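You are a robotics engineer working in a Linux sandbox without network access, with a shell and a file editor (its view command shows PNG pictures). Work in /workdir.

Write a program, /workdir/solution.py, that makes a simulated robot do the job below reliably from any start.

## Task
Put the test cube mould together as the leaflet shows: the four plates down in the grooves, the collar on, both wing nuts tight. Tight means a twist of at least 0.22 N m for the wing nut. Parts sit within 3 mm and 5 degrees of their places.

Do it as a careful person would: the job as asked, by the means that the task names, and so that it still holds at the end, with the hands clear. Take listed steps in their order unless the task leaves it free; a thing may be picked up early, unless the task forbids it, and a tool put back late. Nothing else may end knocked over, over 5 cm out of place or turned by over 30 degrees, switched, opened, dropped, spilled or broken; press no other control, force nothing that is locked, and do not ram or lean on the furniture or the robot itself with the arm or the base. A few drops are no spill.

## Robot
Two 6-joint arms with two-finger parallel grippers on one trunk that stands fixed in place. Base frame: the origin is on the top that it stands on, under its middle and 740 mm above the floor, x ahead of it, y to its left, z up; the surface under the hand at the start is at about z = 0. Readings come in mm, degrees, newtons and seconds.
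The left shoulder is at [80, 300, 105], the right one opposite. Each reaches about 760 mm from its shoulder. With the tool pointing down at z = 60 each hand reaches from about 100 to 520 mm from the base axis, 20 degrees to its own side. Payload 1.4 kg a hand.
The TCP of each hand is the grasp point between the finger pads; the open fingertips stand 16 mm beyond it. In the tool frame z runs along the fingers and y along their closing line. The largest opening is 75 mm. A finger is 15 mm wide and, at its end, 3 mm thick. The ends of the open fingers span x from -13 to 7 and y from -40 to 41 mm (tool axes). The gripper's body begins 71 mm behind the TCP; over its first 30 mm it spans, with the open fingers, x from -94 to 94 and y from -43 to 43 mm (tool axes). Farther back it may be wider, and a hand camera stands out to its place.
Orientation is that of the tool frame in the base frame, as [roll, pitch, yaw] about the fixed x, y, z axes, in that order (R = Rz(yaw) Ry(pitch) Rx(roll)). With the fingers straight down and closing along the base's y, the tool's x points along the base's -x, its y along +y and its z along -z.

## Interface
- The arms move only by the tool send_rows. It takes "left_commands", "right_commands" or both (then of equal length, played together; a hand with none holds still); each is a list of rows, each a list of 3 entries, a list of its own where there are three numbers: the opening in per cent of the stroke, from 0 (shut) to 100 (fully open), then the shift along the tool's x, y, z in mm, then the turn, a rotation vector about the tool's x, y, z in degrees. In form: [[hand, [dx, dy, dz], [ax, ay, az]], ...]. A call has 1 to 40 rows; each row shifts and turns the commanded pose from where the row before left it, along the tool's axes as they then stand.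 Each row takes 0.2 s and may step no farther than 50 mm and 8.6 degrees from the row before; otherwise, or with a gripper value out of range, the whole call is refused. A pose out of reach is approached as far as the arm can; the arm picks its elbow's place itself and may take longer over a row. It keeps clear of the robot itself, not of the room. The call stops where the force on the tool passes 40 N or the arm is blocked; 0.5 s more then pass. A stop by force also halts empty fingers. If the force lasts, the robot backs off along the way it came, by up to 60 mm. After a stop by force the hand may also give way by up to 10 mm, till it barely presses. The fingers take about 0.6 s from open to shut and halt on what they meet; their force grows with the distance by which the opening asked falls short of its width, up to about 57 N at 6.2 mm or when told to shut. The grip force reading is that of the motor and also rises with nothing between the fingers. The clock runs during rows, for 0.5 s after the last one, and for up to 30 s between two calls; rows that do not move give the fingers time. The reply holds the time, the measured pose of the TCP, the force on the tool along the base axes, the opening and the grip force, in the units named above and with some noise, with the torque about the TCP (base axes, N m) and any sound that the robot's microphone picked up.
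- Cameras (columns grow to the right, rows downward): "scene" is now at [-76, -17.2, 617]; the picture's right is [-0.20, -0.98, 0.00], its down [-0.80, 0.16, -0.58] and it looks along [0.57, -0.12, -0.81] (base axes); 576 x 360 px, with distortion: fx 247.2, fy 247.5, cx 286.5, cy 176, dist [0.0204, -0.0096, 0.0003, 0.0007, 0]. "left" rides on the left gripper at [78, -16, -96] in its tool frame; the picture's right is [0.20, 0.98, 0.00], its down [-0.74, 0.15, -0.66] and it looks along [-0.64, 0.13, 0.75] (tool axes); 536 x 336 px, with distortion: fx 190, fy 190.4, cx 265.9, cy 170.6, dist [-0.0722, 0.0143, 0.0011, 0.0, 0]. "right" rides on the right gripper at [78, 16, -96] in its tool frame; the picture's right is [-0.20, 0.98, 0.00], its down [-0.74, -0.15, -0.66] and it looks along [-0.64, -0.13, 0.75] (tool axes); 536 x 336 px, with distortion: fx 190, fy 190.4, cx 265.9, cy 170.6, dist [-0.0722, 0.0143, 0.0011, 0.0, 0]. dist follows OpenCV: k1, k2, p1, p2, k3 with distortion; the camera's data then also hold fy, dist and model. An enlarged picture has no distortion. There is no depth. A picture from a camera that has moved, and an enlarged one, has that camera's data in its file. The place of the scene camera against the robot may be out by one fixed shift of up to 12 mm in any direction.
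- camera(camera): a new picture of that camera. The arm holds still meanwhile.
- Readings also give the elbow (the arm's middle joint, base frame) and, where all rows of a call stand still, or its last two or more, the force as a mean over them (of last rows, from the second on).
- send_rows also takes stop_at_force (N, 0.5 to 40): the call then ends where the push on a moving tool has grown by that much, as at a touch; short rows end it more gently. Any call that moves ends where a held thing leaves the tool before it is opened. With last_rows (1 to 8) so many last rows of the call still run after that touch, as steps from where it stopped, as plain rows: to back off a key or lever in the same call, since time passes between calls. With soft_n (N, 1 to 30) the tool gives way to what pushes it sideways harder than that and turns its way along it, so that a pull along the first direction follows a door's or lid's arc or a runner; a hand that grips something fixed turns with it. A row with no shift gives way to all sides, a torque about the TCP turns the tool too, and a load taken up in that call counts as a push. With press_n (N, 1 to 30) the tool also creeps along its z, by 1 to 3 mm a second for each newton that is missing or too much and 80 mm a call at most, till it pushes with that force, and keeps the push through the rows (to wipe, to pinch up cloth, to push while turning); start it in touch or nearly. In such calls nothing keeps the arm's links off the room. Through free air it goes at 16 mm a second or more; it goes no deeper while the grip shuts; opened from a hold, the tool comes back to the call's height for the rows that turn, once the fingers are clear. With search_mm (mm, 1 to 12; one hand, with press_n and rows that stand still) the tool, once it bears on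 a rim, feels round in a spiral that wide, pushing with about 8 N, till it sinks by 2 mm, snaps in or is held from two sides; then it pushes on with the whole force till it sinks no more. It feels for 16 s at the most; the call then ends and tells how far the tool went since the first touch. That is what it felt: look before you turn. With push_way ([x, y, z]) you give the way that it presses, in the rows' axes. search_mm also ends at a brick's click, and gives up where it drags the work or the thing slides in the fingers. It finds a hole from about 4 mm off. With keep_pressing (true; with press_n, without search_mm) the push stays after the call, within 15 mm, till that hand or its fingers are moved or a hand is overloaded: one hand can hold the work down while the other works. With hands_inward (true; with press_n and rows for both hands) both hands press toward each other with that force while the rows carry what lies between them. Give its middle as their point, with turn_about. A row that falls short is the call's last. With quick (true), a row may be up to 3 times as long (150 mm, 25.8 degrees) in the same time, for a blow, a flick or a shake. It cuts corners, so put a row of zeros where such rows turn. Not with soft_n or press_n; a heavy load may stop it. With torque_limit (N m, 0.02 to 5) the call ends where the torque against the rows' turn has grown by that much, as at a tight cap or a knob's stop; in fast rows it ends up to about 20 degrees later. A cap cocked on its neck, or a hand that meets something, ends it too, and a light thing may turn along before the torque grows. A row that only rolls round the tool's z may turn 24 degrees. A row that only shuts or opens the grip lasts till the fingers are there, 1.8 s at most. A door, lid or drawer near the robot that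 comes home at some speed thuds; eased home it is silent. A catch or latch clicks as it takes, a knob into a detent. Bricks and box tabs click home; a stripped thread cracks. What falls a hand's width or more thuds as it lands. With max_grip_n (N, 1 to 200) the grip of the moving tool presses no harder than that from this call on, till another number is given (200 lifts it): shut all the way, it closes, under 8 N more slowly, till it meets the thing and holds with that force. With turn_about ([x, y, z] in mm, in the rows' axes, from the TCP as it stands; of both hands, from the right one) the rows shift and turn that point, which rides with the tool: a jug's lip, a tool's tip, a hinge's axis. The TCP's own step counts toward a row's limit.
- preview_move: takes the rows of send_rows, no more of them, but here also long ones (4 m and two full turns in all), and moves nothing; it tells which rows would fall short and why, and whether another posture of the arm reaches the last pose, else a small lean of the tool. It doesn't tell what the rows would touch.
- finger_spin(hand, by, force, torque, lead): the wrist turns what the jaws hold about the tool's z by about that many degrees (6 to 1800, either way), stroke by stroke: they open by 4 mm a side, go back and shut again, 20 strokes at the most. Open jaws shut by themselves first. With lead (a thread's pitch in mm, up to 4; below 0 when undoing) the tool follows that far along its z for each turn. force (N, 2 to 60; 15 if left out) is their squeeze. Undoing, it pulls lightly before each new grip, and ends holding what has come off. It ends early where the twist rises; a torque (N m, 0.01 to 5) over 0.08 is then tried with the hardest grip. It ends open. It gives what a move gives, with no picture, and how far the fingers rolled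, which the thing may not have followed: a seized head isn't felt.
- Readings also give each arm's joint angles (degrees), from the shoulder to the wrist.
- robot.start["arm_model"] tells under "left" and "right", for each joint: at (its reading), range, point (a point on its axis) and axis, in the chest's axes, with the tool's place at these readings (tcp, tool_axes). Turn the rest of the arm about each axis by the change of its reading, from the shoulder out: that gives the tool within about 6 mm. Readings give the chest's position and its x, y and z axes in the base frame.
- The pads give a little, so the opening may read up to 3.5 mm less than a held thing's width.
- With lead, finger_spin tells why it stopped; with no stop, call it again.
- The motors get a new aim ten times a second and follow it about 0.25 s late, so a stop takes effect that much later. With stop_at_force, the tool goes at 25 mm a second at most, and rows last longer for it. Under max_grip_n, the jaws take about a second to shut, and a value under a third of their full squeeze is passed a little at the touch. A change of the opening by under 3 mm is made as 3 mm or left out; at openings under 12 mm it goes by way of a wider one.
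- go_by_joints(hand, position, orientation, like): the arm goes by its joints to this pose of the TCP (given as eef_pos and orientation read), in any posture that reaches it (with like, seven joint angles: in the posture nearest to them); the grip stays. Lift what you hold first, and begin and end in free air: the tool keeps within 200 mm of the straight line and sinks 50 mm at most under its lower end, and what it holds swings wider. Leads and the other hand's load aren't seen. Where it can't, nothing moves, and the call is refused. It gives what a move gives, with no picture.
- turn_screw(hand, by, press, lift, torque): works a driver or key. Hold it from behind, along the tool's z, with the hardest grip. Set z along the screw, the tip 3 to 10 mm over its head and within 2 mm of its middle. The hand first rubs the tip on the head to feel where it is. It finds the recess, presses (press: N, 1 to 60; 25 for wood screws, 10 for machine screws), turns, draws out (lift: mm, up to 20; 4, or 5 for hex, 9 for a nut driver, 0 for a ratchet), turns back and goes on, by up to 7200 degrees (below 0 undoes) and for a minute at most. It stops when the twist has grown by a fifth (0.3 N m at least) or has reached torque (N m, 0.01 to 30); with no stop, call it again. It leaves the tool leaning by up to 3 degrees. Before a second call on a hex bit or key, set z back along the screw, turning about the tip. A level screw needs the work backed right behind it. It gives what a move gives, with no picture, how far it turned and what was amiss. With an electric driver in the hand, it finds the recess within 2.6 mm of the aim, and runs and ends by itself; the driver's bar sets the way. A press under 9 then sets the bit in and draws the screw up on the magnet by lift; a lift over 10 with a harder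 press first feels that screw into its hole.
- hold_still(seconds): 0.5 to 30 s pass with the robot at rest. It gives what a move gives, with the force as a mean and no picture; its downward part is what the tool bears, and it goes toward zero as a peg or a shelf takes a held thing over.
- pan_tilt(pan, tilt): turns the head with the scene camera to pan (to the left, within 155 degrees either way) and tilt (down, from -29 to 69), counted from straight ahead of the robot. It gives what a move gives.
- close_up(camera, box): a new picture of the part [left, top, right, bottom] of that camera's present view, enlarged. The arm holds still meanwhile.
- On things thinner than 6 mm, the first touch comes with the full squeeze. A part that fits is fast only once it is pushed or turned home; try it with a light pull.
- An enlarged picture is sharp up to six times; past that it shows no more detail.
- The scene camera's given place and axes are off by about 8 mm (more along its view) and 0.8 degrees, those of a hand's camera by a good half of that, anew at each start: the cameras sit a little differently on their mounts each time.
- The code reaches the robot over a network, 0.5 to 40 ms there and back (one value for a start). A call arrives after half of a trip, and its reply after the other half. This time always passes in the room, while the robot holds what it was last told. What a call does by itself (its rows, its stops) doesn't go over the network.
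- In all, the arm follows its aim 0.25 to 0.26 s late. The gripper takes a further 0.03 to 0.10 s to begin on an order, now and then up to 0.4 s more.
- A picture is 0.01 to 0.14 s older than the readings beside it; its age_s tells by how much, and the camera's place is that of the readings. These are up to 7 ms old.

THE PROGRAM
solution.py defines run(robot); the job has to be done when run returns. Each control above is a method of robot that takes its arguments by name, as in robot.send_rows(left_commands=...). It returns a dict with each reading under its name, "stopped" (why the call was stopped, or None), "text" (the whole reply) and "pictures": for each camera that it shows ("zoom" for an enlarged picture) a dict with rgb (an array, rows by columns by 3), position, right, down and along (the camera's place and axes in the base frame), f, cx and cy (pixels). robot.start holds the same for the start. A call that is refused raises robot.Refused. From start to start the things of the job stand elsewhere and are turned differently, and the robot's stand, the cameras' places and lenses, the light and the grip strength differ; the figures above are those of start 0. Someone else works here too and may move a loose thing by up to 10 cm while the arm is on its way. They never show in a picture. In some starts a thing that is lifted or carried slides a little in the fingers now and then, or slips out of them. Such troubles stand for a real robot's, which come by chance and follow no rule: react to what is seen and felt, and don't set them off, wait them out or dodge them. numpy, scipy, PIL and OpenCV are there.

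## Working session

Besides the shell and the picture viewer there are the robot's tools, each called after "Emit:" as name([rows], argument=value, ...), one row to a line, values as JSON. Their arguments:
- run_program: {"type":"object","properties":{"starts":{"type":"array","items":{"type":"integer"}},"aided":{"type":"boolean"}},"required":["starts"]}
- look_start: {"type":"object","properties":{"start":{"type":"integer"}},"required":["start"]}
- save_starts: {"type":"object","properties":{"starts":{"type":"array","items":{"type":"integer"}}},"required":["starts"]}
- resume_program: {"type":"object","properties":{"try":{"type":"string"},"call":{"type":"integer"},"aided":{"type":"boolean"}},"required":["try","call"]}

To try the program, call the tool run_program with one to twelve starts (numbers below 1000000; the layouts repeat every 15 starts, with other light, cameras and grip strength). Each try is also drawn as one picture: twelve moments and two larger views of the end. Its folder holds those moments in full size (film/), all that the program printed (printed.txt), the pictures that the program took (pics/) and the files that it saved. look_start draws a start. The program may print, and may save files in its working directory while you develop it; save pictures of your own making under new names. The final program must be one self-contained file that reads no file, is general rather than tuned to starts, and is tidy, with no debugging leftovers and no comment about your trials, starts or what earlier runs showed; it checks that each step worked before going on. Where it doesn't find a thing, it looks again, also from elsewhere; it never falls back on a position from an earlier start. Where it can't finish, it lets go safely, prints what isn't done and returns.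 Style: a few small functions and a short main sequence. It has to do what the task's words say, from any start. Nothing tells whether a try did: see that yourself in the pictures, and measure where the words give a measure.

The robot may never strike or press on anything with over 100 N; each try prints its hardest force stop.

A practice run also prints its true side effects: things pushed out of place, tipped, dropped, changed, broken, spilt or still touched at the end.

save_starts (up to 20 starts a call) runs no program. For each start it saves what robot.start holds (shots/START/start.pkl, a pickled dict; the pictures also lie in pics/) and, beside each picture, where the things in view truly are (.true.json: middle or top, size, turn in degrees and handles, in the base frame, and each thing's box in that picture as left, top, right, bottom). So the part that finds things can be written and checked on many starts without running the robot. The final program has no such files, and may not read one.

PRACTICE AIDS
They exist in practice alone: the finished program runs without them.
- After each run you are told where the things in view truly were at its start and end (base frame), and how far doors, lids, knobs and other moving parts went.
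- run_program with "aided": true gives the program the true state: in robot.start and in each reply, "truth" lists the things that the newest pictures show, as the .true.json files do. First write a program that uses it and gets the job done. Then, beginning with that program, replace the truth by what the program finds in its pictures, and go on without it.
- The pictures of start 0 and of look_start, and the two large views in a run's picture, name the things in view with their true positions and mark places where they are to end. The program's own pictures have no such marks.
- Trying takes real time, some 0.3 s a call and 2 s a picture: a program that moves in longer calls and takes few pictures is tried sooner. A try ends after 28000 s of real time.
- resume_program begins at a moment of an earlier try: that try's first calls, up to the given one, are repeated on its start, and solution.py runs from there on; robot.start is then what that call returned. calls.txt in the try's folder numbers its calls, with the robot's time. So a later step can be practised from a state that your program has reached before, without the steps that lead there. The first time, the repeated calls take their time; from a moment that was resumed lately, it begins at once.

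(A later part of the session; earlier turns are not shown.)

```bash
cd /workdir && cat src/p5_*.py src/p6_*.py
```

```text
# ---------------------------------------------------------------- one arm

def camera_pose(picture):
    return pose(picture['position'], Rotation.from_matrix(np.c_[picture['right'], picture['down'], picture['along']]).as_matrix())


class Arm:
    """An arm with its gripper and camera. Postures and poses are the true ones, unless they are called read."""
    # The calibration: offsets of the six joints, sag of shoulder and elbow, tilt of the camera,
    # height of the stand, and further offsets of the joints that hold only near the present posture.
    LOCAL = np.array([.1, .1, .14, .17, .17, .17])
    UNCERTAINTY = np.r_[[2.5] * 6, .5, .5, .5, .5, .5, 2, LOCAL]
    FRICTION = np.array([.05, .2, .05, .3, .4, .5])  # how far each motor trails its aim
    PLAY = np.array([.16, .07, .03, .07, .12, .07])  # how far each link trails its motor

    def __init__(self, robot, hand):
        self.robot, self.hand, self.calibration, self.angles = robot, hand, np.zeros(18), np.zeros(6)
        self.take(robot.start)
        self.lens = robot.start['pictures'][hand]
        self.mount, self.mount_error = inv(self.read_pose) @ camera_pose(self.lens), np.zeros(3)
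        self.aim, self.in_step, self.opening = self.read_pose, False, 75
        self.bias, self.friction, self.way = np.zeros(6), self.FRICTION.copy(), np.zeros(6)
        self.held = self.grasp = self.hold = None  # the thing in the fingers, how it was taken, and its pose in the tool frame
        self.slipped = None  # the thing that has just left them

    def take(self, reply):
        position, orientation, self.joints, self.width = (
            reply[f'{self.hand}_{name}'] for name in ('eef_pos', 'orientation', 'joint angles', 'grip_width'))
        self.read(pose(position, Rotation.from_euler('xyz', orientation, degrees=True).as_matrix()))
        self.stopped = reply.get('stopped')

    def read(self, T):
        """Takes in a read pose of the tool. The links follow the motors only once their play is taken up."""
        self.read_pose, self.motors = T, inverse(self.hand, T)
        self.angles = self.angles.clip(self.motors - self.PLAY, self.motors + self.PLAY)

    def adjust(self, step):
        self.calibration += step

    def offsets(self, q, change=0):
        c = self.calibration + change
        upper, fore = np.sin(np.radians([q[..., 1], q[..., 1] + q[..., 2] - 14]))
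        return c[:6] + c[12:] + np.multiply.outer(c[6] * (upper + .7 * fore), np.eye(6)[1]) + np.multiply.outer(c[7] * fore, np.eye(6)[2])

    def posture(self, change=0):
        return self.angles + self.offsets(self.angles, change)

    def frames(self, q=None, change=0):
        return links(self.hand, self.posture(change) if q is None else q, (self.calibration + change)[11])

    def tool(self, q=None, change=0):
        return self.frames(q, change)[-1]

    def eye(self, change=0, q=None):
        tilt = pose(TOUCH) @ turn(*(self.calibration + change)[8:11]) @ pose(-TOUCH)
        return self.tool(q, change) @ tilt @ pose(self.mount_error) @ self.mount

    def solve(self, T):
        return inverse(self.hand, shift(z=-self.calibration[11]) @ T)

    def slack(self, q):
        """How far the postures are from the nearest joint limit or the stretched elbow; negative beyond."""
        read = q - self.offsets(q)
        return np.nan_to_num(np.minimum(np.minimum(read - LOW, HIGH - read).min(-1), (read[..., 2] - 28) / 3), nan=-99)

    def shapes(self):
        frames = self.frames()
        return [(hand_shape(round(self.width)), frames[6]), (UPPER_ARM, frames[1]), (FOREARM, frames[2])]

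    def send(self, aims, rest=2, **options):
        """Sends read poses as rows, then some rows of rest. Tells whether they all ran."""
        rows, last = [], self.aim
        for aim in list(aims) + list(aims[-1:] or [last]) * rest:
            move = difference(aim, last, last[:3, 3])
            shares = np.linspace(0, 1, int(max(norm(move[:3]) / 48, norm(move[3:]) / 8.4)) + 2)[1:]
            for via in [nudge(last, share * move, last[:3, 3]) for share in shares]:
                step, last = inv(last) @ via, via
                rows.append((via, [self.opening / .75, step[:3, 3].tolist(), rotvec(step).tolist()]))
        for k in range(0, len(rows), 40):
            vias, commands = zip(*rows[k:k + 40])
            reply = self.robot.send_rows(**{self.hand + '_commands': list(commands)}, **options)
            self.take(reply)
            fell_short = 'out of reach' in reply['text']
            self.aim = self.read_pose if self.stopped or fell_short else vias[-1]
            self.in_step &= not fell_short
            if self.held and (self.width < self.grasp.width / 2 or 'left the tool' in str(self.stopped)):
                self.slipped, self.held = self.held, None
                raise Trouble(f'the {self.slipped.kind.name} slipped out of the fingers')
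            if fell_short:
                raise Trouble(f'the {self.hand} arm fell short of its aim')
            if self.stopped:
                return False
        return True

    def get_in_step(self):
        """Makes the commanded pose, which the rows count from, a known one."""
        orientation = Rotation.from_matrix(self.aim[:3, :3]).as_euler('xyz', degrees=True)
        self.take(self.robot.go_by_joints(hand=self.hand, position=self.aim[:3, 3].tolist(), orientation=orientation.tolist(), like=self.joints))
        self.in_step = True

    def follow(self, postures, **options):
        """Goes through the postures, leading each joint by its friction and play."""
        last, aims = self.posture(), []
        for q in postures:
            moves = np.abs(q - last) > .03 + .25 * self.FRICTION
            way = np.where(moves, np.sign(q - last), self.way)
            self.angles = np.where(way == self.way, self.angles, last - self.offsets(last))
            self.way, last = way, np.where(moves, q, last)
            aim = q - self.offsets(q) + self.bias + way * (self.friction + self.PLAY)
            aims.append(forward(self.hand, np.clip(aim, LOW + .2, HIGH - .2)))
        return self.send(aims, **options)

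    def learn_lead(self, start, goal):
        """Takes what a move through free air fell short into the lead of the joints."""
        miss = np.clip(goal - self.posture(), -2, 2)
        self.bias += miss * np.where(np.abs(miss) > .5, .8, .5)
        if np.abs(goal - start).max() < 5:
            self.friction = np.clip(self.friction + .2 * miss.clip(-.4, .4) * self.way, 0, 1)

    def swing(self, corners):
        """Goes by straight joint moves from posture to posture."""
        if not self.in_step:
            self.get_in_step()
        start, postures = self.posture(), []
        for a, b in zip([start] + corners, corners):
            T = forward(self.hand, np.linspace(a, b, 11))
            count = max(norm(np.diff(T[:, :3, 3], axis=0), axis=1).sum() / 30, np.abs(b - a).sum() / 6)
            postures += list(np.linspace(a, b, int(count) + 2)[1:]) + [b]
        if not self.follow(postures):
            raise Trouble(f'the {self.hand} arm was stopped on its way')
        self.learn_lead(start, corners[-1])
        self.angles = (self.angles + self.motors) / 2  # the links run on a little

    def line(self, T, step=6, **options):
        """Moves the tool straight to a pose, by so many mm or degrees a row. Tells whether it got there unstopped."""
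        start = self.tool()
        touch = apply(start, TOUCH)
        move = difference(T, start, touch)
        shares = np.linspace(0, 1, int(max(norm(move[:3]), norm(move[3:])) / step) + 2)[1:]
        postures = self.solve(np.array([nudge(start, share * move, touch) for share in shares]))
        if self.slack(postures[-1]) < -1 or np.isnan(postures).any():
            raise Trouble(f'the {self.hand} arm cannot reach that far')
        return self.follow(postures, **options)

    def withdraw(self, T):
        """Moves the tool toward a pose, as nearly as the joints allow."""
        start = self.tool()
        postures = self.solve(np.array([pose(share * (T - start)[:3, 3]) @ start for share in np.linspace(0, 1, 7)]))
        self.follow(postures[~np.isnan(postures).any(1)])

    def miss(self, T):
        return difference(T, self.tool(), apply(T, TOUCH))

    def settle(self, T, within=.6, tries=5):
        """Brings the tool exactly to a pose in free air."""
        for _ in range(tries):
            start, miss = self.posture(), self.miss(T)
            if norm(miss[:3]) < within and norm(miss[3:]) < within / 2:
                break
            if not self.line(T, stop_at_force=25) if norm(miss[:3]) > 8 else not self.line(T):
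                raise Trouble(f'the {self.hand} hand met something')
            self.learn_lead(start, self.solve(T))

    def grip(self, opening):
        self.opening = opening
        self.send([], 3)

    def picture(self, points=None, margin=0):
        """A picture of the points with a margin in mm around them, or of all that the camera sees."""
        size = np.array(self.lens['rgb'].shape[1::-1])
        box = np.r_[0, 0, size]
        if points is not None:
            X = apply(inv(self.eye()), points)
            rays = X[:, :2] / np.maximum(X[:, 2:], 1)
            squared = np.minimum((rays**2).sum(1, keepdims=True), 3)
            k1, k2 = self.lens['dist'][:2]
            pixels = rays * (1 + k1 * squared + k2 * squared**2) * self.lens['f'] + (self.lens['cx'], self.lens['cy'])
            pixels, per_mm = pixels.clip(0, size), self.lens['f'] / max(X[:, 2].mean(), 50)
            half = (np.ptp(pixels, axis=0) / 2 + margin * per_mm) / size
            half = np.clip(max(*half, per_mm / 6), 1 / 12, .5) * size
            centre = np.clip((pixels.min(0) + pixels.max(0)) / 2, half, size - half)
            box = np.r_[centre - half, centre + half]
        return self.robot.close_up(camera=self.hand, box=[int(round(b)) for b in box])['pictures']['zoom']

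    def view(self, own, points=None, margin=0):
        picture = self.picture(points, margin)
        self.read(camera_pose(picture) @ inv(self.mount))
        return View(picture, self.eye(), own)

    def find_fingers(self):
        """Measures where the camera sits against the open fingers."""
        jaws = Shape([s for k, s in enumerate(finger_solids(self.width)) if k % 3 < 2], spacing=1)
        view = View(self.picture(apply(self.tool(), jaws.corners[jaws.corners[:, 2] > -20]), 8), self.mount)
        fit = best_fit(view, jaws, [], [np.eye(4)], spread_of((6, 6, 6, .2, .2, .2)))
        if fit.score > .2:
            self.mount_error = -fit.drift[:3]
        return fit.score > .2


# ---------------------------------------------------------------- keeping clear

def box(low, high, T=np.eye(4), radius=0):
    """An obstacle: the pose that leads into its frame, its half sizes, and the radius by which it is rounded."""
    low, high = np.array(low, float), np.array(high, float)
    return np.float32(inv(T @ pose((low + high) / 2))), np.float32((high - low) / 2), radius


def boxes_of(shape, T):
    return [box(s.min((0, 1)), s.max((0, 1)), T) for s in shape.solids]


def arm_boxes(arm):
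    frames = arm.frames()
    hand = boxes_of(hand_shape(round(arm.width)), frames[6]) + [box(b[:3], b[:3], frames[6], b[3]) for b in hand_balls(arm.hand, 0)[:5]]
    return hand + [box((0, 0, 0), (0, 0, 264), frames[1], 50), box((0, 0, 10), (245, 0, 60), frames[2], 45), box((0, 0, -74), (45, 0, 0), frames[3], 40)]


def leaflet_boxes(T):
    """Its sloping front, its inside, and the wall behind it."""
    return [box((-210, 0, 0), (210, 30, 305), T @ shift(y=-96) @ turn(x=-29.5), 8), box((-210, 0, 0), (210, 96, 170), T, 8),
            box((-2000, 100, -100), (2000, 900, 1500), T)]


TRUNK_BOXES = [box((0, 0, 0), (0, 0, 25), radius=55), box((0, 0, 0), (0, 0, 640), turn(y=-10), 32),
               box((-130, -20, 590), (-60, 20, 640), radius=50)] + [box((20, y - 105, 0), (100, y + 105, 6)) for y in (-300, 300)]


def balls(points, radius):
    return np.c_[points, np.full(len(points), radius)]


ARM_BALLS = {1: balls(grid([0], [0], [90, 150, 210, 264]), 50), 2: balls(grid([40, 95, 150, 200, 245], [0], [50]), 45),
             3: balls([(0, 0, -40), (45, 0, -74)], 38)}


@lru_cache(None)
def hand_balls(hand, opening):
    """Balls (x, y, z, radius) in the tool frame that stand for the gripper and its camera."""
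    parts = [balls([(85, -16 * MIRROR[hand], -105)], 31), balls([(45, 0, -130), (0, 0, -135)], 24),
             balls(grid([-44], [0], [-130, -170]), 38), balls(grid([-66, -22], [-22, 22], [-98]), 28)]
    for z, back, out, radius in ((14.5, -5, 1.5, 1.6), (7, -12, 2.4, 2.2), (-2, -20, 3.3, 2.9), (-12, -29, 4.3, 3.6),
                                 (-23, -39, 7, 5.5), (-36, -54, 10, 7.5), (-58, -94, 14, 11)):
        parts.append(balls(grid(np.linspace(back + radius, 7 - radius, 3 + (z < 0)), np.array([-1, 1]) * (opening / 2 + out), [z]), radius))
    return np.concatenate(parts)


def held_balls(shape, hold):
    cells = np.unique(np.round(shape.points / 10), axis=0, return_index=True)[1]
    return balls(apply(hold, shape.points[cells]), 2)


def distance(points, obstacle):
    into, half, radius = obstacle
    beyond = np.abs(points @ into[:3, :3].T + into[:3, 3]) - half
    return np.sqrt(np.square(np.maximum(beyond, 0)).sum(-1)) + np.minimum(beyond.max(-1), 0) - radius


def clearance(arm, q, tool_balls, obstacles, skim=False, enough=30):
    """How far the arm, in each of the postures, keeps from the obstacles, from itself and from the bench.

    With skim, the fingers may come as near to the bench as they like.
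    """
    frames = arm.frames(q)
    groups = [(frames[6], tool_balls)] + [(frames[j], b) for j, b in ARM_BALLS.items()]
    points, radii = np.float32(np.concatenate([apply(T, b[:, :3]) for T, b in groups], 1)), np.concatenate([b[:, 3] for _, b in groups])
    count = len(tool_balls)
    gaps = points[..., 2] - radii
    gaps = np.minimum(np.where(skim & (radii < 12) & (gaps > -1), enough, gaps), enough)
    pedestal = box((0, 0, 0), (0, 0, 105), shift(60, 300 * MIRROR[arm.hand]), 52)
    own = np.minimum(distance(points[:, :count], pedestal),
                     distance(apply(inv(frames[1]), points[:, :count]), box((0, 0, 0), (0, 0, 264), radius=50)))
    gaps[:, :count] = np.minimum(gaps[:, :count], own - radii[:count])
    centres = points[:, :count].mean(1, keepdims=True)
    sizes = (norm(points[:, :count] - centres, axis=2) + radii[:count]).max(1)
    for obstacle in obstacles:
        near = distance(centres[:, 0], obstacle) < sizes + enough
        gaps[near, :count] = np.minimum(gaps[near, :count], distance(points[near, :count], obstacle) - radii[:count])
        gaps[:, count:] = np.minimum(gaps[:, count:], distance(points[:, count:], obstacle) - radii[count:])
    return gaps.min(1)


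def raised(arm, T, height):
    """The posture with the tool higher up than T, leaning outward no more than it has to; None if there is none."""
    T = shift(z=height) @ T
    outward = np.arctan2(T[1, 3] - 300 * MIRROR[arm.hand], T[0, 3] - 60)
    leans = [np.r_[0, 0, 0, np.sin(outward) * a, -np.cos(outward) * a, 0] for a in range(0, 70, 3)]
    postures = arm.solve(np.array([nudge(T, lean, T[:3, 3]) for lean in leans]))
    good = np.flatnonzero(arm.slack(postures) > 1.5)
    return postures[good[0]] if len(good) else None


def route(arm, goal, gaps, margin=28):
    """Postures that lead the arm to the goal by straight joint moves; gaps gives the clearance of postures.

    The way keeps the margin, but for its ends, from which it draws away, and for going straight up or down there.
    """
    ends, chance = np.array([arm.posture(), goal]), np.random.default_rng(0)
    lifts = [(q, end) for end in (0, 1) for height in (0, 15, 35, 60, 100, 150, 220)
             for q in [raised(arm, arm.tool(ends[end]), height) if height else ends[end]] if q is not None]
    around, columns = (np.array(column) for column in zip(*lifts))
    tips, at_ends = arm.tool(ends)[:, :3, 3], gaps(ends)
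    last = list(columns).index(1)

    def free(q, rate):
        away = norm(arm.tool(q)[:, None, :3, 3] - tips, axis=2)
        return gaps(q) >= np.minimum((at_ends - 2.5 + rate * away).min(1), margin)

    for count, rate in ((0, .3), (150, .3), (150, .1), (500, .03)):
        a, b = around[chance.integers(len(around), size=(2, count))]
        extra = a + (b - a) * chance.random((count, 1)) + chance.normal(size=(count, 6)) * chance.uniform(3, 40, (count, 1))
        extra = extra[arm.slack(extra) > 1]
        nodes = np.concatenate([around, extra[free(extra, rate)] if len(extra) else extra])
        lengths = norm((nodes[:, None] - nodes) * (7, 7, 6, 4, 3, 2), axis=2) + 40
        checked = set()
        for _ in range(400):
            total, before = dijkstra(lengths, indices=last, return_predecessors=True)
            if total[0] > 1e8:
                break
            path = [0]
            while path[-1] != last:
                path.append(before[path[-1]])
            for i, j in zip(path, path[1:]):
                upright = max(i, j) < len(around) and columns[i] == columns[j]
                if (i, j) not in checked and not free(np.linspace(nodes[i], nodes[j], int(lengths[i, j] / 8)), 0 if upright else rate).all():
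                    lengths[i, j] = lengths[j, i] = 1e9
                    break
                checked.add((i, j))
            else:
                return list(nodes[path[1:]])
    raise Trouble(f'the {arm.hand} arm finds no free way')
```

```bash
cd /workdir && cat src/p7_*.py
```

```text
# ---------------------------------------------------------------- the bench: looking and getting about

def lookout(swing, way=1):
    """A high posture in which the hand camera looks straight down."""
    return np.array([swing, -15, 85, 80, 90 - 33 * way, 103 * way], float)


PARKED = lookout(-35)
LOOKOUTS = [lookout(-27), lookout(35), lookout(27, -1), lookout(-85), lookout(-30, -1), lookout(80, -1), lookout(-140), lookout(-90, -1)]


def notches(view, T, others):
    """How much more the top of a side looks notched toward its +y than toward its -y."""
    points = apply(T, [(x + dx, y, 49.8) for x in GROOVES for y in (3, -3) for dx in (-7, 0, 7)])
    pixels = view.project(points)
    shows = (view.frames(pixels) & unhidden(points, view.T[:3, 3], view.own + others)).reshape(4, 6).all(1)
    tones = view.sample(view.tone, pixels[None]).reshape(4, 2, 3, 3)
    contrast = norm(tones[:, :, 1] - tones[:, :, ::2].mean(2), axis=2)
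    return (contrast[:, 0] - contrast[:, 1]).clip(-.4, .4)[shows].sum()


def same_way(T, before):
    """The pose of a thing whose ends look alike, turned round if that is more as it was before."""
    return T if T[:2, 0] @ before[:2, 0] > 0 else T @ HALF_TURN


class Bench:
    """The arms, the things whose places are known, and those that are still to be found."""

    def __init__(self, robot):
        self.arms = [Arm(robot, hand) for hand in MIRROR]
        self.things, self.lost = [], [Thing(kind) for kind in KINDS for _ in range(kind.count)]
        self.mould, self.estimate, self.wood = self.lost[0], Estimate(), {}
        self.chance, self.ground = np.random.default_rng(0), None
        self.built = [('metal', POSTS, np.eye(4))]  # the colour, shape and seat of all that stands on the base
        for arm in self.arms:
            self.estimate.reset(arm, np.diag(arm.UNCERTAINTY**2))

    def all(self, kind):
        return [thing for thing in self.things if thing.kind is kind]

    def other(self, arm):
        return self.arms[arm is self.arms[0]]

    def add(self, thing, spread):
        self.drop(thing)
        self.things.append(thing)
        self.estimate.reset(thing, spread)

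    def drop(self, thing):
        self.things, self.lost = ([t for t in group if t is not thing] for group in (self.things, self.lost))

    def lose(self, thing):
        self.drop(thing)
        self.lost.append(thing)
        thing.place = None

    def build_in(self, thing, seat):
        """Counts a part as belonging to the mould from now on."""
        self.drop(thing)
        self.built.append((thing.kind.colour, thing.shape, seat))
        self.mould.shape = joined([(self.mould.shape, np.eye(4)), (thing.shape, seat)])

    def obstacles(self, *without):
        things = [thing for thing in self.things if thing not in without]
        return TRUNK_BOXES + [b for t in things for b in (leaflet_boxes(t.T) if t.kind is LEAFLET else boxes_of(t.shape, t.T))]

    def gaps(self, arm):
        """A function that gives the clearance of the arm and of what it holds, for postures."""
        obstacles = self.obstacles() + arm_boxes(self.other(arm))
        tool_balls = hand_balls(arm.hand, round(arm.width))
        if arm.held:
            tool_balls = np.r_[tool_balls, held_balls(arm.held.shape, arm.hold)]
        if arm.held and arm.held.kind is NUT:  # it is not carried over the open mould
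            shaft = box((-82, -25, 0), (82, 25, 2000), self.mould.T)
            return lambda q: np.minimum(clearance(arm, q, tool_balls, obstacles), distance(apply(arm.tool(q), [TOUCH])[:, 0], shaft))
        return lambda q: clearance(arm, q, tool_balls, obstacles)

    def travel(self, arm, goal):
        arm.swing(route(arm, goal, self.gaps(arm)))

    def park(self, arm):
        if np.abs(arm.posture() - PARKED).max() > 12:
            self.travel(arm, PARKED)

    def view(self, arm, points=None, margin=0):
        self.estimate.fade(arm)
        return arm.view(arm.shapes() + self.other(arm).shapes() + [(TRUNK, np.eye(4))], points, margin)

    def cover(self, arm, but):
        """What may hide a thing, other than the robot."""
        held = [(arm.held.shape, arm.tool() @ arm.hold)] if arm.held and arm.held is not but else []
        return held + [(thing.shape, thing.T) for thing in self.things if thing is not but]

    def match(self, arm, thing, view, hints=(), least=.3):
        """The fit of a thing in the view; None if it is not there."""
        guesses = [thing.T] + [nudge(thing.T, np.array([0, 0, 0, 0, 0, 180]), thing.middle)] * (not thing.sure)
        fit = best_fit(view, thing.shape, self.cover(arm, thing), guesses, self.estimate.expect(arm, thing)[1], hints)
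        return fit if fit.score > least and fit.surprise < 45 else None

    def learn(self, arm, thing, view, fit):
        thing.T, thing.sure = fit.guess, True
        self.estimate.absorb(arm, thing, fit)
        if thing.kind is SIDE:
            thing.evidence += notches(view, fit.T, self.cover(arm, thing))
            if thing.evidence < 0:
                thing.T, thing.evidence = thing.T @ HALF_TURN, -thing.evidence

    def look(self, arm, thing, hint=None, least=.3):
        """Measures a thing in a close-up. Tells whether it is there."""
        margin = 8 + 3 * np.sqrt(np.diag(self.estimate.expect(arm, thing)[1])[:3].max())
        view = self.view(arm, apply(thing.T if hint is None else hint, thing.shape.points), min(margin, 25))
        fit = self.match(arm, thing, view, [] if hint is None else [hint], least)
        if fit:
            self.learn(arm, thing, view, fit)
        return bool(fit)

    def check(self, arm, thing):
        """Measures a thing anew, and gives up the move if it is not as it was."""
        before = thing.T
        if not self.look(arm, thing):
            self.estimate.reset(thing, thing.resting(6, 4 + 6 * thing.kind.wobble))
            if not self.look(arm, thing, least=.5):
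                self.lose(thing)
                raise Trouble(f'the {thing.kind.name} is not where it was')
        if norm(rotvec(inv(before) @ thing.T)) > 90:
            raise Trouble(f'the {thing.kind.name} stands the other way round')

    @staticmethod
    def in_sight(view, shape, T, others=()):
        """The share of a shape's edges that lie in the picture and that neither the robot nor the others hide."""
        facing = shape.visible(apply(inv(T), view.T[:3, 3]))
        return len(seen_edges(view, shape, T, list(others))) / max(len(facing), 1)

    def colours(self, arm, view):
        tone = wood_tone(view)
        self.wood[arm] = self.wood.get(arm, (5, .5, .1)) if tone is None else tone
        return colours(view, self.wood[arm])

    def candidates(self, arm, view, kind, centre, reach):
        """The poses in which the colours of the view suggest a thing of this kind, the likeliest first."""
        found = kind.pattern.spot(view, self.colours(arm, view)[kind.pattern.colour], centre, reach)
        return [T for _, T in sorted(found, key=lambda f: -f[0]) if self.in_sight(view, kind.shape, T) > .35]

    def is_taken(self, arm, kind, T):
        """Whether a thing at this pose would be one that is known already, or out of all reach."""
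        at = apply(T, kind.shape.middle)
        for thing in self.things:
            leeway = 2 * np.sqrt(np.diag(self.estimate.expect(arm, thing)[1])[:2].max())
            if thing.kind is kind and norm(at - thing.middle) < 25 + leeway:
                return True
            if min(distance(at, b) for b in boxes_of(RACK_BODY if thing.kind is RACK else thing.shape, thing.T)) < 3:
                return True
        return norm((at[0] - 60, abs(at[1]) - 300)) > (900 if kind is LEAFLET else 700)

    def examine(self, arm, thing, T):
        """Takes a close look whether a lost thing is at about this pose, and if so counts it among the known ones."""
        before, thing.sure, thing.evidence = thing.T, thing is self.mould, 0
        thing.T = same_way(T, before) if thing.sure else T
        self.estimate.reset(thing, thing.resting(12, 4 + 3 * thing.kind.wobble))
        view = self.view(arm, apply(T, thing.shape.corners), 25)
        fit = self.match(arm, thing, view, least=.72 if thing.kind is LEAFLET else .5)
        if not fit or self.is_taken(arm, thing.kind, fit.T) or self.in_sight(view, thing.shape, fit.T, self.cover(arm, thing)) < .35:
            thing.T = before
            return
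        self.add(thing, thing.resting(60, 30))
        self.learn(arm, thing, view, fit)

    def scan(self, arm):
        """Looks from where the arm stands at the big things that are known, then for those that are lost."""
        view = self.view(arm)
        for thing in self.all(BASE) + self.all(COLLAR):
            if self.in_sight(view, thing.shape, thing.T) > .5:
                for T in self.candidates(arm, view, thing.kind, thing.middle, 100)[:1]:
                    self.look(arm, thing, same_way(T, thing.T), .5)
        for kind in (BASE, COLLAR, RACK, SIDE, NUT, LEAFLET):
            if any(thing.kind is kind for thing in self.lost):
                spots = [T for T in self.candidates(arm, view, kind, view.T[:3, 3], 620) if not self.is_taken(arm, kind, T)]
                for T in spots[:4]:
                    wanted = [thing for thing in self.lost if thing.kind is kind]
                    if wanted and not self.is_taken(arm, kind, T):
                        self.examine(arm, wanted[0], T)

    def survey(self):
        """Gets the arms ready and scans from one lookout after the other till all the things are found."""
        for arm in self.arms:
            arm.swing([np.r_[arm.posture()[0], PARKED[1:4], arm.posture()[4:]], LOOKOUTS[0]])
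            if not any(arm.find_fingers() for _ in range(3)):
                raise Trouble(f'the {arm.hand} camera does not make out its fingers')
            arm.grip(0)
        for count, (arm, q) in enumerate((arm, q + turned * np.eye(6)[0]) for turned in (0, 20) for q in LOOKOUTS for arm in self.arms):
            if (self.lost or count < 4) and self.visit(arm, q):
                self.scan(arm)
        self.lost = [thing for thing in self.lost if thing.kind is not LEAFLET]
        if self.lost:
            raise Trouble('not found: ' + ', '.join(thing.kind.name for thing in self.lost))
        rack, = self.all(RACK)
        rack.shape = RACK_BODY
        for plate in (Thing(PLATE, rack.T @ slot) for slot in RACK_SLOTS):
            self.add(plate, plate.resting(3, 2))
        self.ground = Delaunay([(60, -300), (60, 300)] + [thing.middle[:2] for thing in self.things])

    def is_open(self, arm, postures):
        return clearance(arm, postures, hand_balls(arm.hand, 0), self.obstacles(), enough=60) > 40

    def visit(self, arm, q):
        """Takes the arm to a lookout, unless that is too near to something."""
        if not self.is_open(arm, q[None])[0]:
            return False
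        self.park(self.other(arm))
        self.travel(arm, q)
        return True


# ---------------------------------------------------------------- finding a part that has fallen or been moved

def face(bench, points, away, before):
    """Takes an arm to where its camera has a good view of the points, from another side than before. Gives the arm, or None."""
    ways = unit(bench.chance.normal(size=(2000, 3)) * (.4, .4, 0) + (0, 0, 1))
    right = unit(np.cross(ways, bench.chance.normal(size=ways.shape)))
    eyes = poses(points.mean(0) + away * ways, Rotation.from_matrix(np.stack([right, np.cross(right, ways), -ways], -1))) @ turn(x=-20)
    options = []
    for arm in bench.arms:
        tools = eyes @ inv(arm.mount)
        postures = arm.solve(tools)
        for k in np.flatnonzero((arm.slack(postures) > 3) & (tools[:, 2, 3] > points[:, 2].max() + 80))[:40]:
            if bench.is_open(arm, postures[[k]])[0]:
                shows = unhidden(points, eyes[k, :3, 3], bench.cover(arm, None)).mean()
                fresh = min([.5] + [norm(ways[k] - way) for way in before])
                effort = norm(postures[k] - arm.posture()) / 600 + bool(arm.held)
                options.append((shows + fresh + ways[k, 2] * (2 if not before else .5) - effort, arm, postures[k], ways[k]))
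    if options:
        _, arm, q, way = max(options, key=lambda option: option[0])
        before.append(way)
        bench.visit(arm, q)
        return arm


def patches(bench, arm, view, kind):
    """The masks of the patches that have the colour of this kind, and that no known thing accounts for."""
    known = [(t.kind.colour, t.shape, t.T) for t in bench.things] + [(c, shape, bench.mould.T @ seat) for c, shape, seat in bench.built]
    taken = view.blind | view.cover([(shape, T) for colour, shape, T in known if colour in (kind.colour, 'paper')], 3)
    mask = np.uint8((bench.colours(arm, view)[kind.colour] > .4) & ~taken)
    count, labels, stats, centres = cv2.connectedComponentsWithStats(cv2.morphologyEx(mask, cv2.MORPH_CLOSE, np.ones((7, 7))))
    areas = stats[:, 4] * np.square([norm(view.beneath(centre, 20) - view.T[:3, 3]) / view.f for centre in np.nan_to_num(centres)])
    return [(np.uint8(labels == k), view.beneath(centres[k], 20)) for k in range(1, count) if 2 < areas[k] / kind.length < 150]


def inspect(bench, arm, thing, point):
    """The best fit of a lost part to the patch at about this point, in a close-up: a (fit, view) pair, or None."""
    shape, cover, radius = thing.shape, bench.cover(arm, thing), .7 * thing.kind.length
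    view = bench.view(arm, point + grid([-radius, radius], [-radius, radius], [0]))
    near = [patch for patch, at in patches(bench, arm, view, thing.kind) if norm(at - point) < radius * .8]
    if near:
        floors = (0, FLOOR, FLOOR, WALL_TOP, COLLAR_TOP) if norm(point - bench.mould.middle) < 190 else (0,)
        hidden = view.blind | view.cover([(s, bench.mould.T @ seat) for _, s, seat in bench.built] + [c for c in cover if c[0] is not bench.mould.shape])
        spread = spread_of((3, 3, 3, 7, 7, 7)) + spread_along(10 * unit(point - view.T[:3, 3]))
        fit = best_fit(view, shape, cover, tumbled(view, shape, np.max(near, 0), hidden, floors), spread)
        flips = [fit.T @ pose(shape.middle) @ turn(*axis) @ pose(-shape.middle) for axis in 180 * np.eye(4, 3)]
        return best_fit(view, shape, cover, flips, spread / 4), view


def rummage(bench, arm, thing, place):
    """Looks for a lost part from where the arm stands, and makes sure of it from two other sides."""
    view = bench.view(arm)
    if bench.in_sight(view, bench.mould.shape, bench.mould.T) > .5:
        bench.look(arm, bench.mould, least=.5)
        view = bench.view(arm)
    points = sorted((at for _, at in patches(bench, arm, view, thing.kind)), key=lambda at: norm(at - place))
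    found = [pair for at in points[:4] if norm(at - place) < 500 for pair in [inspect(bench, arm, thing, at)] if pair and pair[0].score > .45]
    if found:
        fit, view = max(found, key=lambda pair: pair[0].score)
        thing.T, thing.sure, thing.evidence = fit.guess, True, 0
        bench.add(thing, spread_of((20, 20, 20, 15, 15, 15)))
        bench.learn(arm, thing, view, fit)
        before = [unit(view.T[:3, 3] - thing.middle)]
        for _ in range(2):
            arm = face(bench, apply(thing.T, thing.shape.sample(60)), 200 + thing.kind.length / 4, before) or arm
            if not bench.look(arm, thing, least=.4):
                return bench.lose(thing)


def hunt(bench, thing):
    """Looks for a lost thing, first around where it was and then from the nearest lookouts."""
    place, before = thing.middle * (1, 1, 0), []
    lookouts = sorted(((arm, q + bench.chance.uniform(-6, 6) * np.eye(6)[0]) for arm in bench.arms for q in LOOKOUTS),
                      key=lambda stop: norm(apply(stop[0].eye(q=stop[1]), (0, -60, 450))[:2] - place[:2]))
    for k in range(12):
        arm = face(bench, place[None], 280 + 30 * k, before) if k < 4 else bench.visit(*lookouts[k - 4]) and lookouts[k - 4][0]
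        if arm and thing is bench.mould:
            bench.scan(arm)
        elif arm:
            rummage(bench, arm, thing, place)
        if thing not in bench.lost:
            return
    raise Trouble(f'the {thing.kind.name} is not found')
```

```bash
cd /workdir && sed -n 1,300p src/p8_*.py
```

```text
# ---------------------------------------------------------------- taking, setting down, handing over, dragging

HOVER = 14  # the room that a hand or a part keeps before it goes down


def posture_costs(arm, tools, opening, obstacles, lift):
    """How awkward it is to have the tool at each of these poses, and lift higher; infinite where it cannot be."""
    low, high = arm.solve(tools), arm.solve(drawn_back(tools, lift))
    slack = np.minimum(arm.slack(low), arm.slack(high))
    costs, good = np.full(len(tools), np.inf), (slack > .5) & (np.abs(tools[:, 2, 1]) < .88)
    if good.any():
        gaps = clearance(arm, np.r_[low[good], high[good]], hand_balls(arm.hand, opening), obstacles, True, 15).reshape(2, -1).min(0)
        costs[good] = np.where(gaps > 0, np.maximum(7 - slack[good], 0)**2 / 8 + np.maximum(10 - gaps, 0)**2 / 12, np.inf)
    return costs


def hold_costs(bench, thing, where, lift=None):
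    """The cost of holding the thing at each of these poses, for each arm and grasp."""
    obstacles, lift = bench.obstacles(thing), thing.kind.depth + HOVER if lift is None else lift
    return np.array([g.cost / 2 + posture_costs(arm, where @ g.T, g.opening, obstacles, lift) for arm, g in product(bench.arms, thing.kind.grasps)])


def spots(bench, thing, turns, count=400):
    """Poses on the bench, clear of all else and well within its top: the thing is tilted as in one of the turns, and faces anywhere."""
    places = bench.chance.uniform(bench.ground.min_bound, bench.ground.max_bound, (20 * count, 2))
    places = level(places[bench.ground.find_simplex(places) >= 0], 0)
    found = poses(places, facing_anywhere(bench.chance, len(places)) * Rotation.from_matrix(bench.chance.choice(turns, len(places))[:, :3, :3]))
    found[:, 2, 3] = np.maximum(-thing.shape.lowest(found), 0)
    points = np.float32(apply(found, thing.shape.sample(60)))
    for obstacle in bench.obstacles(thing) + [box((x, y, 0), (x, y, 105), radius=150) for x, y in ((60, -300), (0, 0), (60, 300))]:
        free = distance(points, obstacle).min(1) > 25
        found, points = found[free], points[free]
    return found[:count]


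def settled(thing, T):
    """The pose in which a thing comes to rest on the bench when it is let go at T."""
    T = levelled(T, T[:3, 3])
    T[2, 3] = max(T[2, 3] - thing.shape.lowest(T), 0)
    return T


def reach(bench, arm, T):
    q = arm.solve(T)
    if arm.slack(q) < -.5:
        raise Trouble(f'the {arm.hand} arm cannot reach that far')
    bench.travel(arm, q)


def approach(bench, arm, thing, hover, ahead, higher):
    """Brings the tool over a thing; hover gives the tool's pose from the thing's.

    On the way it looks from higher up and farther ahead, where the camera sees the near end of a long part.
    """
    T = hover(thing.level)
    views = [raised(arm, pose(share * ahead * unit(T[:3, 0] * (1, 1, 0))) @ T, higher) for share in (1, .6, 0)]
    gaps = bench.gaps(arm)
    for q in [q for q in views if q is not None and gaps(q[None])[0] > 12][:1]:
        bench.travel(arm, q)
        bench.check(arm, thing)
    reach(bench, arm, hover(thing.level))
    bench.check(arm, thing)


def back_off(arm, opening, by):
    arm.grip(opening)
    arm.withdraw(drawn_back(arm.tool(), by))


def take_hold(arm, grasp, T, depth, floor=-99):
    """Goes down and shuts the fingers on a part at T, on its floor if that is near. Tells whether they have it as they should."""
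    goal = T @ grasp.T
    spare = hand_shape(grasp.opening).lowest(goal) - floor
    arm.settle(drawn_back(goal, depth + 4), 1.2, 3)
    caught = arm.line(goal, stop_at_force=22) and norm(arm.miss(goal)[:3]) < 4
    if caught:
        arm.settle(goal, 1, 2)
        if spare < 6:
            arm.line(shift(z=-spare - 2) @ goal, 1)
        arm.grip(0)
        caught = not arm.stopped and -5 < arm.width - grasp.width < 1.5
    if not caught:
        back_off(arm, grasp.opening, depth + HOVER)
    return caught


def take(bench, arm, thing, grasp):
    kind = thing.kind
    thing.tries[bench.arms.index(arm), kind.grasps.index(grasp)] += 1
    arm.grip(grasp.opening)
    approach(bench, arm, thing, lambda T: drawn_back(T @ grasp.T, kind.depth + HOVER), max(kind.length / 2 - 60, 0), 50)
    if not take_hold(arm, grasp, thing.level, kind.depth, thing.shape.lowest(thing.T)):
        bench.lose(thing)
        raise Trouble(f'the {kind.name} was not caught')
    bench.drop(thing)
    off = difference(inv(arm.tool()) @ thing.level, inv(grasp.T), TOUCH)
    arm.held, arm.grasp, arm.hold = thing, grasp, nudge(inv(grasp.T), off * (1, 0, 1, 0, 1, 0), TOUCH)


def pick(bench, arm, thing, grasp):
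    bench.park(bench.other(arm))
    take(bench, arm, thing, grasp)
    arm.withdraw(drawn_back(arm.tool(), thing.kind.depth + HOVER))
    look_at_held(bench, arm, roll=norm(rotvec(inv(thing.T) @ thing.level)) * (thing.kind is NUT))


def look_at_held(bench, arm, margin=12, roll=0):
    """Measures how the part sits in the fingers, where it may have stayed, slid down or been knocked. Gives the view."""
    kind, loose = arm.held.kind, 1 + arm.held.kind.wobble
    view = bench.view(arm, apply(arm.tool() @ arm.hold, kind.shape.points), margin)
    tool = arm.tool()
    still = spread_of((.5, .3, .5, .3 * loose, .6 * loose, .4 * loose), tool) + spread_of((0, 0, 0, 0, 0, roll), tool @ arm.hold)
    slid = still + spread_of((.8, 0, .8, 0, 2 * loose, 0), tool) + spread_along((drawn_back(tool, 5) - tool)[:3, 3])
    knocked = still + spread_of((4, .4, 4, .4 * loose, 5 * loose, .6 * loose), tool)
    fits = [best_fit(view, kind.shape, bench.cover(arm, arm.held), [tool @ arm.hold], spread) for spread in (still, slid, knocked)]
    fit = fits[np.argmax([fit.score - doubt(fit.surprise) - odds * loose for fit, odds in zip(fits, (0, .035, .1))])]
    if fit.score < .3:
        raise Trouble(f'the {kind.name} does not show in the fingers')
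    arm.hold = inv(tool) @ fit.T
    return view


def release(bench, arm, T):
    """Lets go of the part, which should then rest at T, lifts the hand off it and looks at it."""
    thing, arm.held = arm.held, None
    thing.T = T
    bench.add(thing, thing.resting(1.5, 1 + thing.kind.wobble))
    back_off(arm, arm.grasp.opening, thing.kind.depth + HOVER)
    if T[2, 2] > .9:
        bench.check(arm, thing)
    else:
        bench.lose(thing)


def set_down(bench, arm, T):
    reach(bench, arm, shift(z=arm.held.kind.depth + HOVER) @ T @ inv(arm.hold))
    look_at_held(bench, arm)
    arm.settle(shift(z=5) @ T @ inv(arm.hold), 1, 3)
    arm.line(shift(z=-2) @ T @ inv(arm.hold), 2)
    release(bench, arm, settled(arm.held, T))


def put_away(bench, arm):
    """Sets the held part down at the nearest handy spot, in any way in which it will rest."""
    thing = arm.held
    rests = spots(bench, thing, np.r_[thing.kind.rests, [levelled(thing.T, thing.middle)]], 1500)
    costs = posture_costs(arm, rests @ inv(arm.hold), arm.grasp.opening, bench.obstacles(), thing.kind.depth + HOVER)
    if np.isinf(costs).all():
        raise Trouble(f'no place found to set the {thing.kind.name} down')
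    set_down(bench, arm, rests[(costs + norm(rests[:, :2, 3] - arm.tool()[:2, 3], axis=1) / 100).argmin()])


def hand_over(bench, giver, T, grasp):
    """Holds the part out at T, for the other hand to take with this grasp."""
    thing, taker = giver.held, bench.other(giver)
    bench.park(taker)
    reach(bench, giver, T @ inv(giver.hold))
    look_at_held(bench, giver)
    thing.T = giver.tool() @ giver.hold
    bench.add(thing, spread_of((2, 2, 2, 1, 1, 1)))
    try:
        take(bench, taker, thing, grasp)
    finally:
        bench.drop(thing)
        giver.hold = inv(giver.tool()) @ thing.T
    giver.held = None
    giver.grip(giver.grasp.opening)
    giver.withdraw(giver.tool() @ shift(z=-50))
    look_at_held(bench, taker)


def drags(bench, thing, count=4000):
    """Ways to slide a part by pressing shut fingers on its top: poses of the tool, and shifts in which the part meets nothing."""
    chance, corners, obstacles = bench.chance, thing.shape.corners, bench.obstacles(thing)
    tops = apply(thing.T, chance.uniform(corners.min(0), corners.max(0), (10 * count, 3)))
    for offset in [(0, 0, 1), (0, 0, -1)] + list(level(arc(0, 0, 2.5, 0, 270, 4), -2.5)):
        tops = tops[thing.shape.contains(apply(inv(thing.T), tops + offset)) == (offset[2] < 0)]
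    if not len(tops):
        raise Trouble(f'no way found to move the {thing.kind.name}')
    tilts = Rotation.from_euler('y', chance.uniform(190, 225, (count, 1)), degrees=True)
    tools = poses(0, facing_anywhere(chance, count) * tilts * facing_anywhere(chance, count))
    tips = apply(tools, hand_shape(0).corners)
    tools[:, :3, 3] = chance.choice(tops[tops[:, 2] > tops[:, 2].max() - 4], count) - tips[np.arange(count), tips[..., 2].argmin(1)]
    moves = poses(facing_anywhere(chance, count).apply((1, 0, 0)) * chance.uniform(25, 160, (count, 1)), Rotation.identity(count))
    points = apply(thing.T, thing.shape.sample(40))
    swept = np.float32(points + np.linspace(0, 1, 12)[:, None, None, None] * moves[:, None, :3, 3])
    free = bench.ground.find_simplex(thing.middle[:2] + moves[:, :2, 3]) >= 0
    for obstacle in obstacles:
        gap = distance(points, obstacle).min()
        if gap < 170:
            free[free] = distance(swept[:, free], obstacle).min((0, 2)) > min(gap - 1, 8)
    return tools[free], moves[free]


def drag(bench, thing, onward):
    """Slides a part that cannot be taken where it lies to where it can; onward is the cost of going on from each hold."""
    (tools, moves), obstacles = drags(bench, thing), bench.obstacles(thing)
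    costs = np.array([sum(posture_costs(arm, T, 0, obstacles, 25) for T in (tools, moves @ tools)) for arm in bench.arms])
    good = np.argsort(costs.min(0))[:200]
    costs = costs[:, good] + (hold_costs(bench, thing, moves[good] @ thing.level) + onward[:, None]).min(0) + norm(moves[good, :3, 3], axis=1) / 60
    if np.isinf(costs).all():
        bench.lose(thing)
        raise Trouble(f'no way found to move the {thing.kind.name}')
    hand, k = np.unravel_index(costs.argmin(), costs.shape)
    arm, press, move = bench.arms[hand], inv(thing.level) @ tools[good[k]], moves[good[k]]
    bench.park(bench.other(arm))
    arm.grip(0)
    approach(bench, arm, thing, lambda T: shift(z=25) @ T @ press, 0, 50)
    arm.settle(shift(z=6) @ thing.level @ press, 1, 3)
    for T in (shift(z=-depth) @ thing.level @ press for depth in (2, 4, 6, 8)):
        if not arm.line(T, 1) or arm.miss(T)[2] < -3.5:
            break
    thing.T = move @ thing.T
    bench.lose(thing)
    arm.line(move @ T, 4)
    arm.withdraw(shift(z=40) @ arm.tool())


def recover(bench):
    """Puts things right after a move that went wrong: opens a hand that has lost its part, and finds what is lost."""
    for arm in bench.arms:
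        if arm.slipped:
            arm.slipped.T = arm.tool() @ arm.hold
            bench.lose(arm.slipped)
            arm.slipped = None
            arm.grip(arm.grasp.opening)
            arm.swing([q for q in [raised(arm, arm.tool(), 70)] if q is not None] or [arm.posture()])
    for thing in sorted(bench.lost, key=lambda thing: thing is not bench.mould):
        hunt(bench, thing)


# ---------------------------------------------------------------- putting a part in its place

SWAY = 1.8  # how far a part is swayed to find its way in


class Fitting:
    """How the parts of one kind go onto the mould.

    Each seat takes a part in so many ways round, and the part first meets the mould entry mm above its seat.
    """

    def __init__(self, kind, seats, ways, entry):
        self.kind, self.seats, self.entry = kind, seats, entry
        self.ways = [turn(z=360 * k / ways) for k in range(ways)]

    def astray(self, x, y, end, z=0):
        """The pose against its seat of a part that is shifted, and turned so far that its ends move by end."""
        return shift(x, y, z) @ turn(z=np.degrees(2 * end / self.kind.length))


def held_against(arm, seat):
    return inv(seat) @ arm.tool() @ arm.hold


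def sight(bench, arm, place):
    """Measures the held part and the mould in one picture. Gives the pose in which the place shows there."""
    mould, view = bench.mould, look_at_held(bench, arm, 30)
    spread = bench.estimate.expect(arm, mould)[1] + spread_of((1, 1, 1, .2, .2, .3))
    fit = best_fit(view, mould.shape, bench.cover(arm, mould), [mould.T], spread)
    if fit.score < .3:
        bench.check(arm, mould)
        return mould.T @ place
    return fit.T @ place


def correct_depth(arm, seat, height):
    """A picture hardly tells how far off a small part is. Corrects that by the height at which it bears on the mould."""
    now = held_against(arm, seat)
    ray, leeway = unit(now[:3, 3] - (inv(seat) @ arm.eye())[:3, 3]), 100 / arm.held.kind.length
    along = (height - now[2, 3]) * ray[2] * leeway**2 / ((ray[2] * leeway)**2 + .6**2)
    if abs(along) < 3 * leeway:
        arm.hold = inv(arm.tool()) @ seat @ pose(along * ray) @ now


def corner_first(arm, fitting, seat):
    """Feeds a plate into its grooves: one corner goes down between the sides and outward into a groove, then the other end follows."""
    # row, pitch, how far out and how deep that corner is, sway along the sides, sway about the upright
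    keys = np.array([(0, 9, 21.5, -4, 0, 0), (4, 9, 21.5, 4, 0, 0), (8, 9, 25.5, 4, 2.5, 0), (35, 9, 30, 4, 2.5, 0), (40, 6, 30, 4, 0, 3),
                     (54, 0, 29.5, 4, 0, 4), (72, 0, 27, 4.5, 0, 3), (77, 0, 27, 7.5, 0, 0)])
    rows = np.arange(78)
    steps = np.transpose([np.interp(rows, keys[:, 0], key) for key in keys.T[1:]] + [np.sin(rows * np.pi / 4.5)])
    ways = [[shift(end * out, sway * wave, fitting.entry - deep) @ turn(z=yaw * wave) @ turn(y=end * pitch) @ shift(x=-27 * end)
             for pitch, out, deep, sway, yaw, wave in steps] for end in (-1, 1)]
    postures = max(arm.solve(seat @ ways @ inv(arm.hold)), key=lambda q: arm.slack(q).min())
    arm.settle(arm.tool(postures[0]), .8, 2)
    arm.follow(postures)


def work_down(arm, fitting, seat, until):
    """Sways the held part and lowers it, a few mm at a time, till it is that low or sinks no more. Tells whether it is that low."""
    now, before = held_against(arm, seat)[2, 3], np.inf
    while until < now < before - 1:
        ways = [fitting.astray(SWAY * np.sin(6 * a) * np.cos(1.2 * a), SWAY * np.sin(6 * a) * np.sin(1.2 * a), SWAY / 2 * np.sin(4 * a), now - .6 * a)
                for a in np.linspace(0, 2 * np.pi, 37)[1:]]
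        arm.follow(arm.solve(seat @ ways @ inv(arm.hold)))
        before, now = now, held_against(arm, seat)[2, 3]
    return now <= until
```

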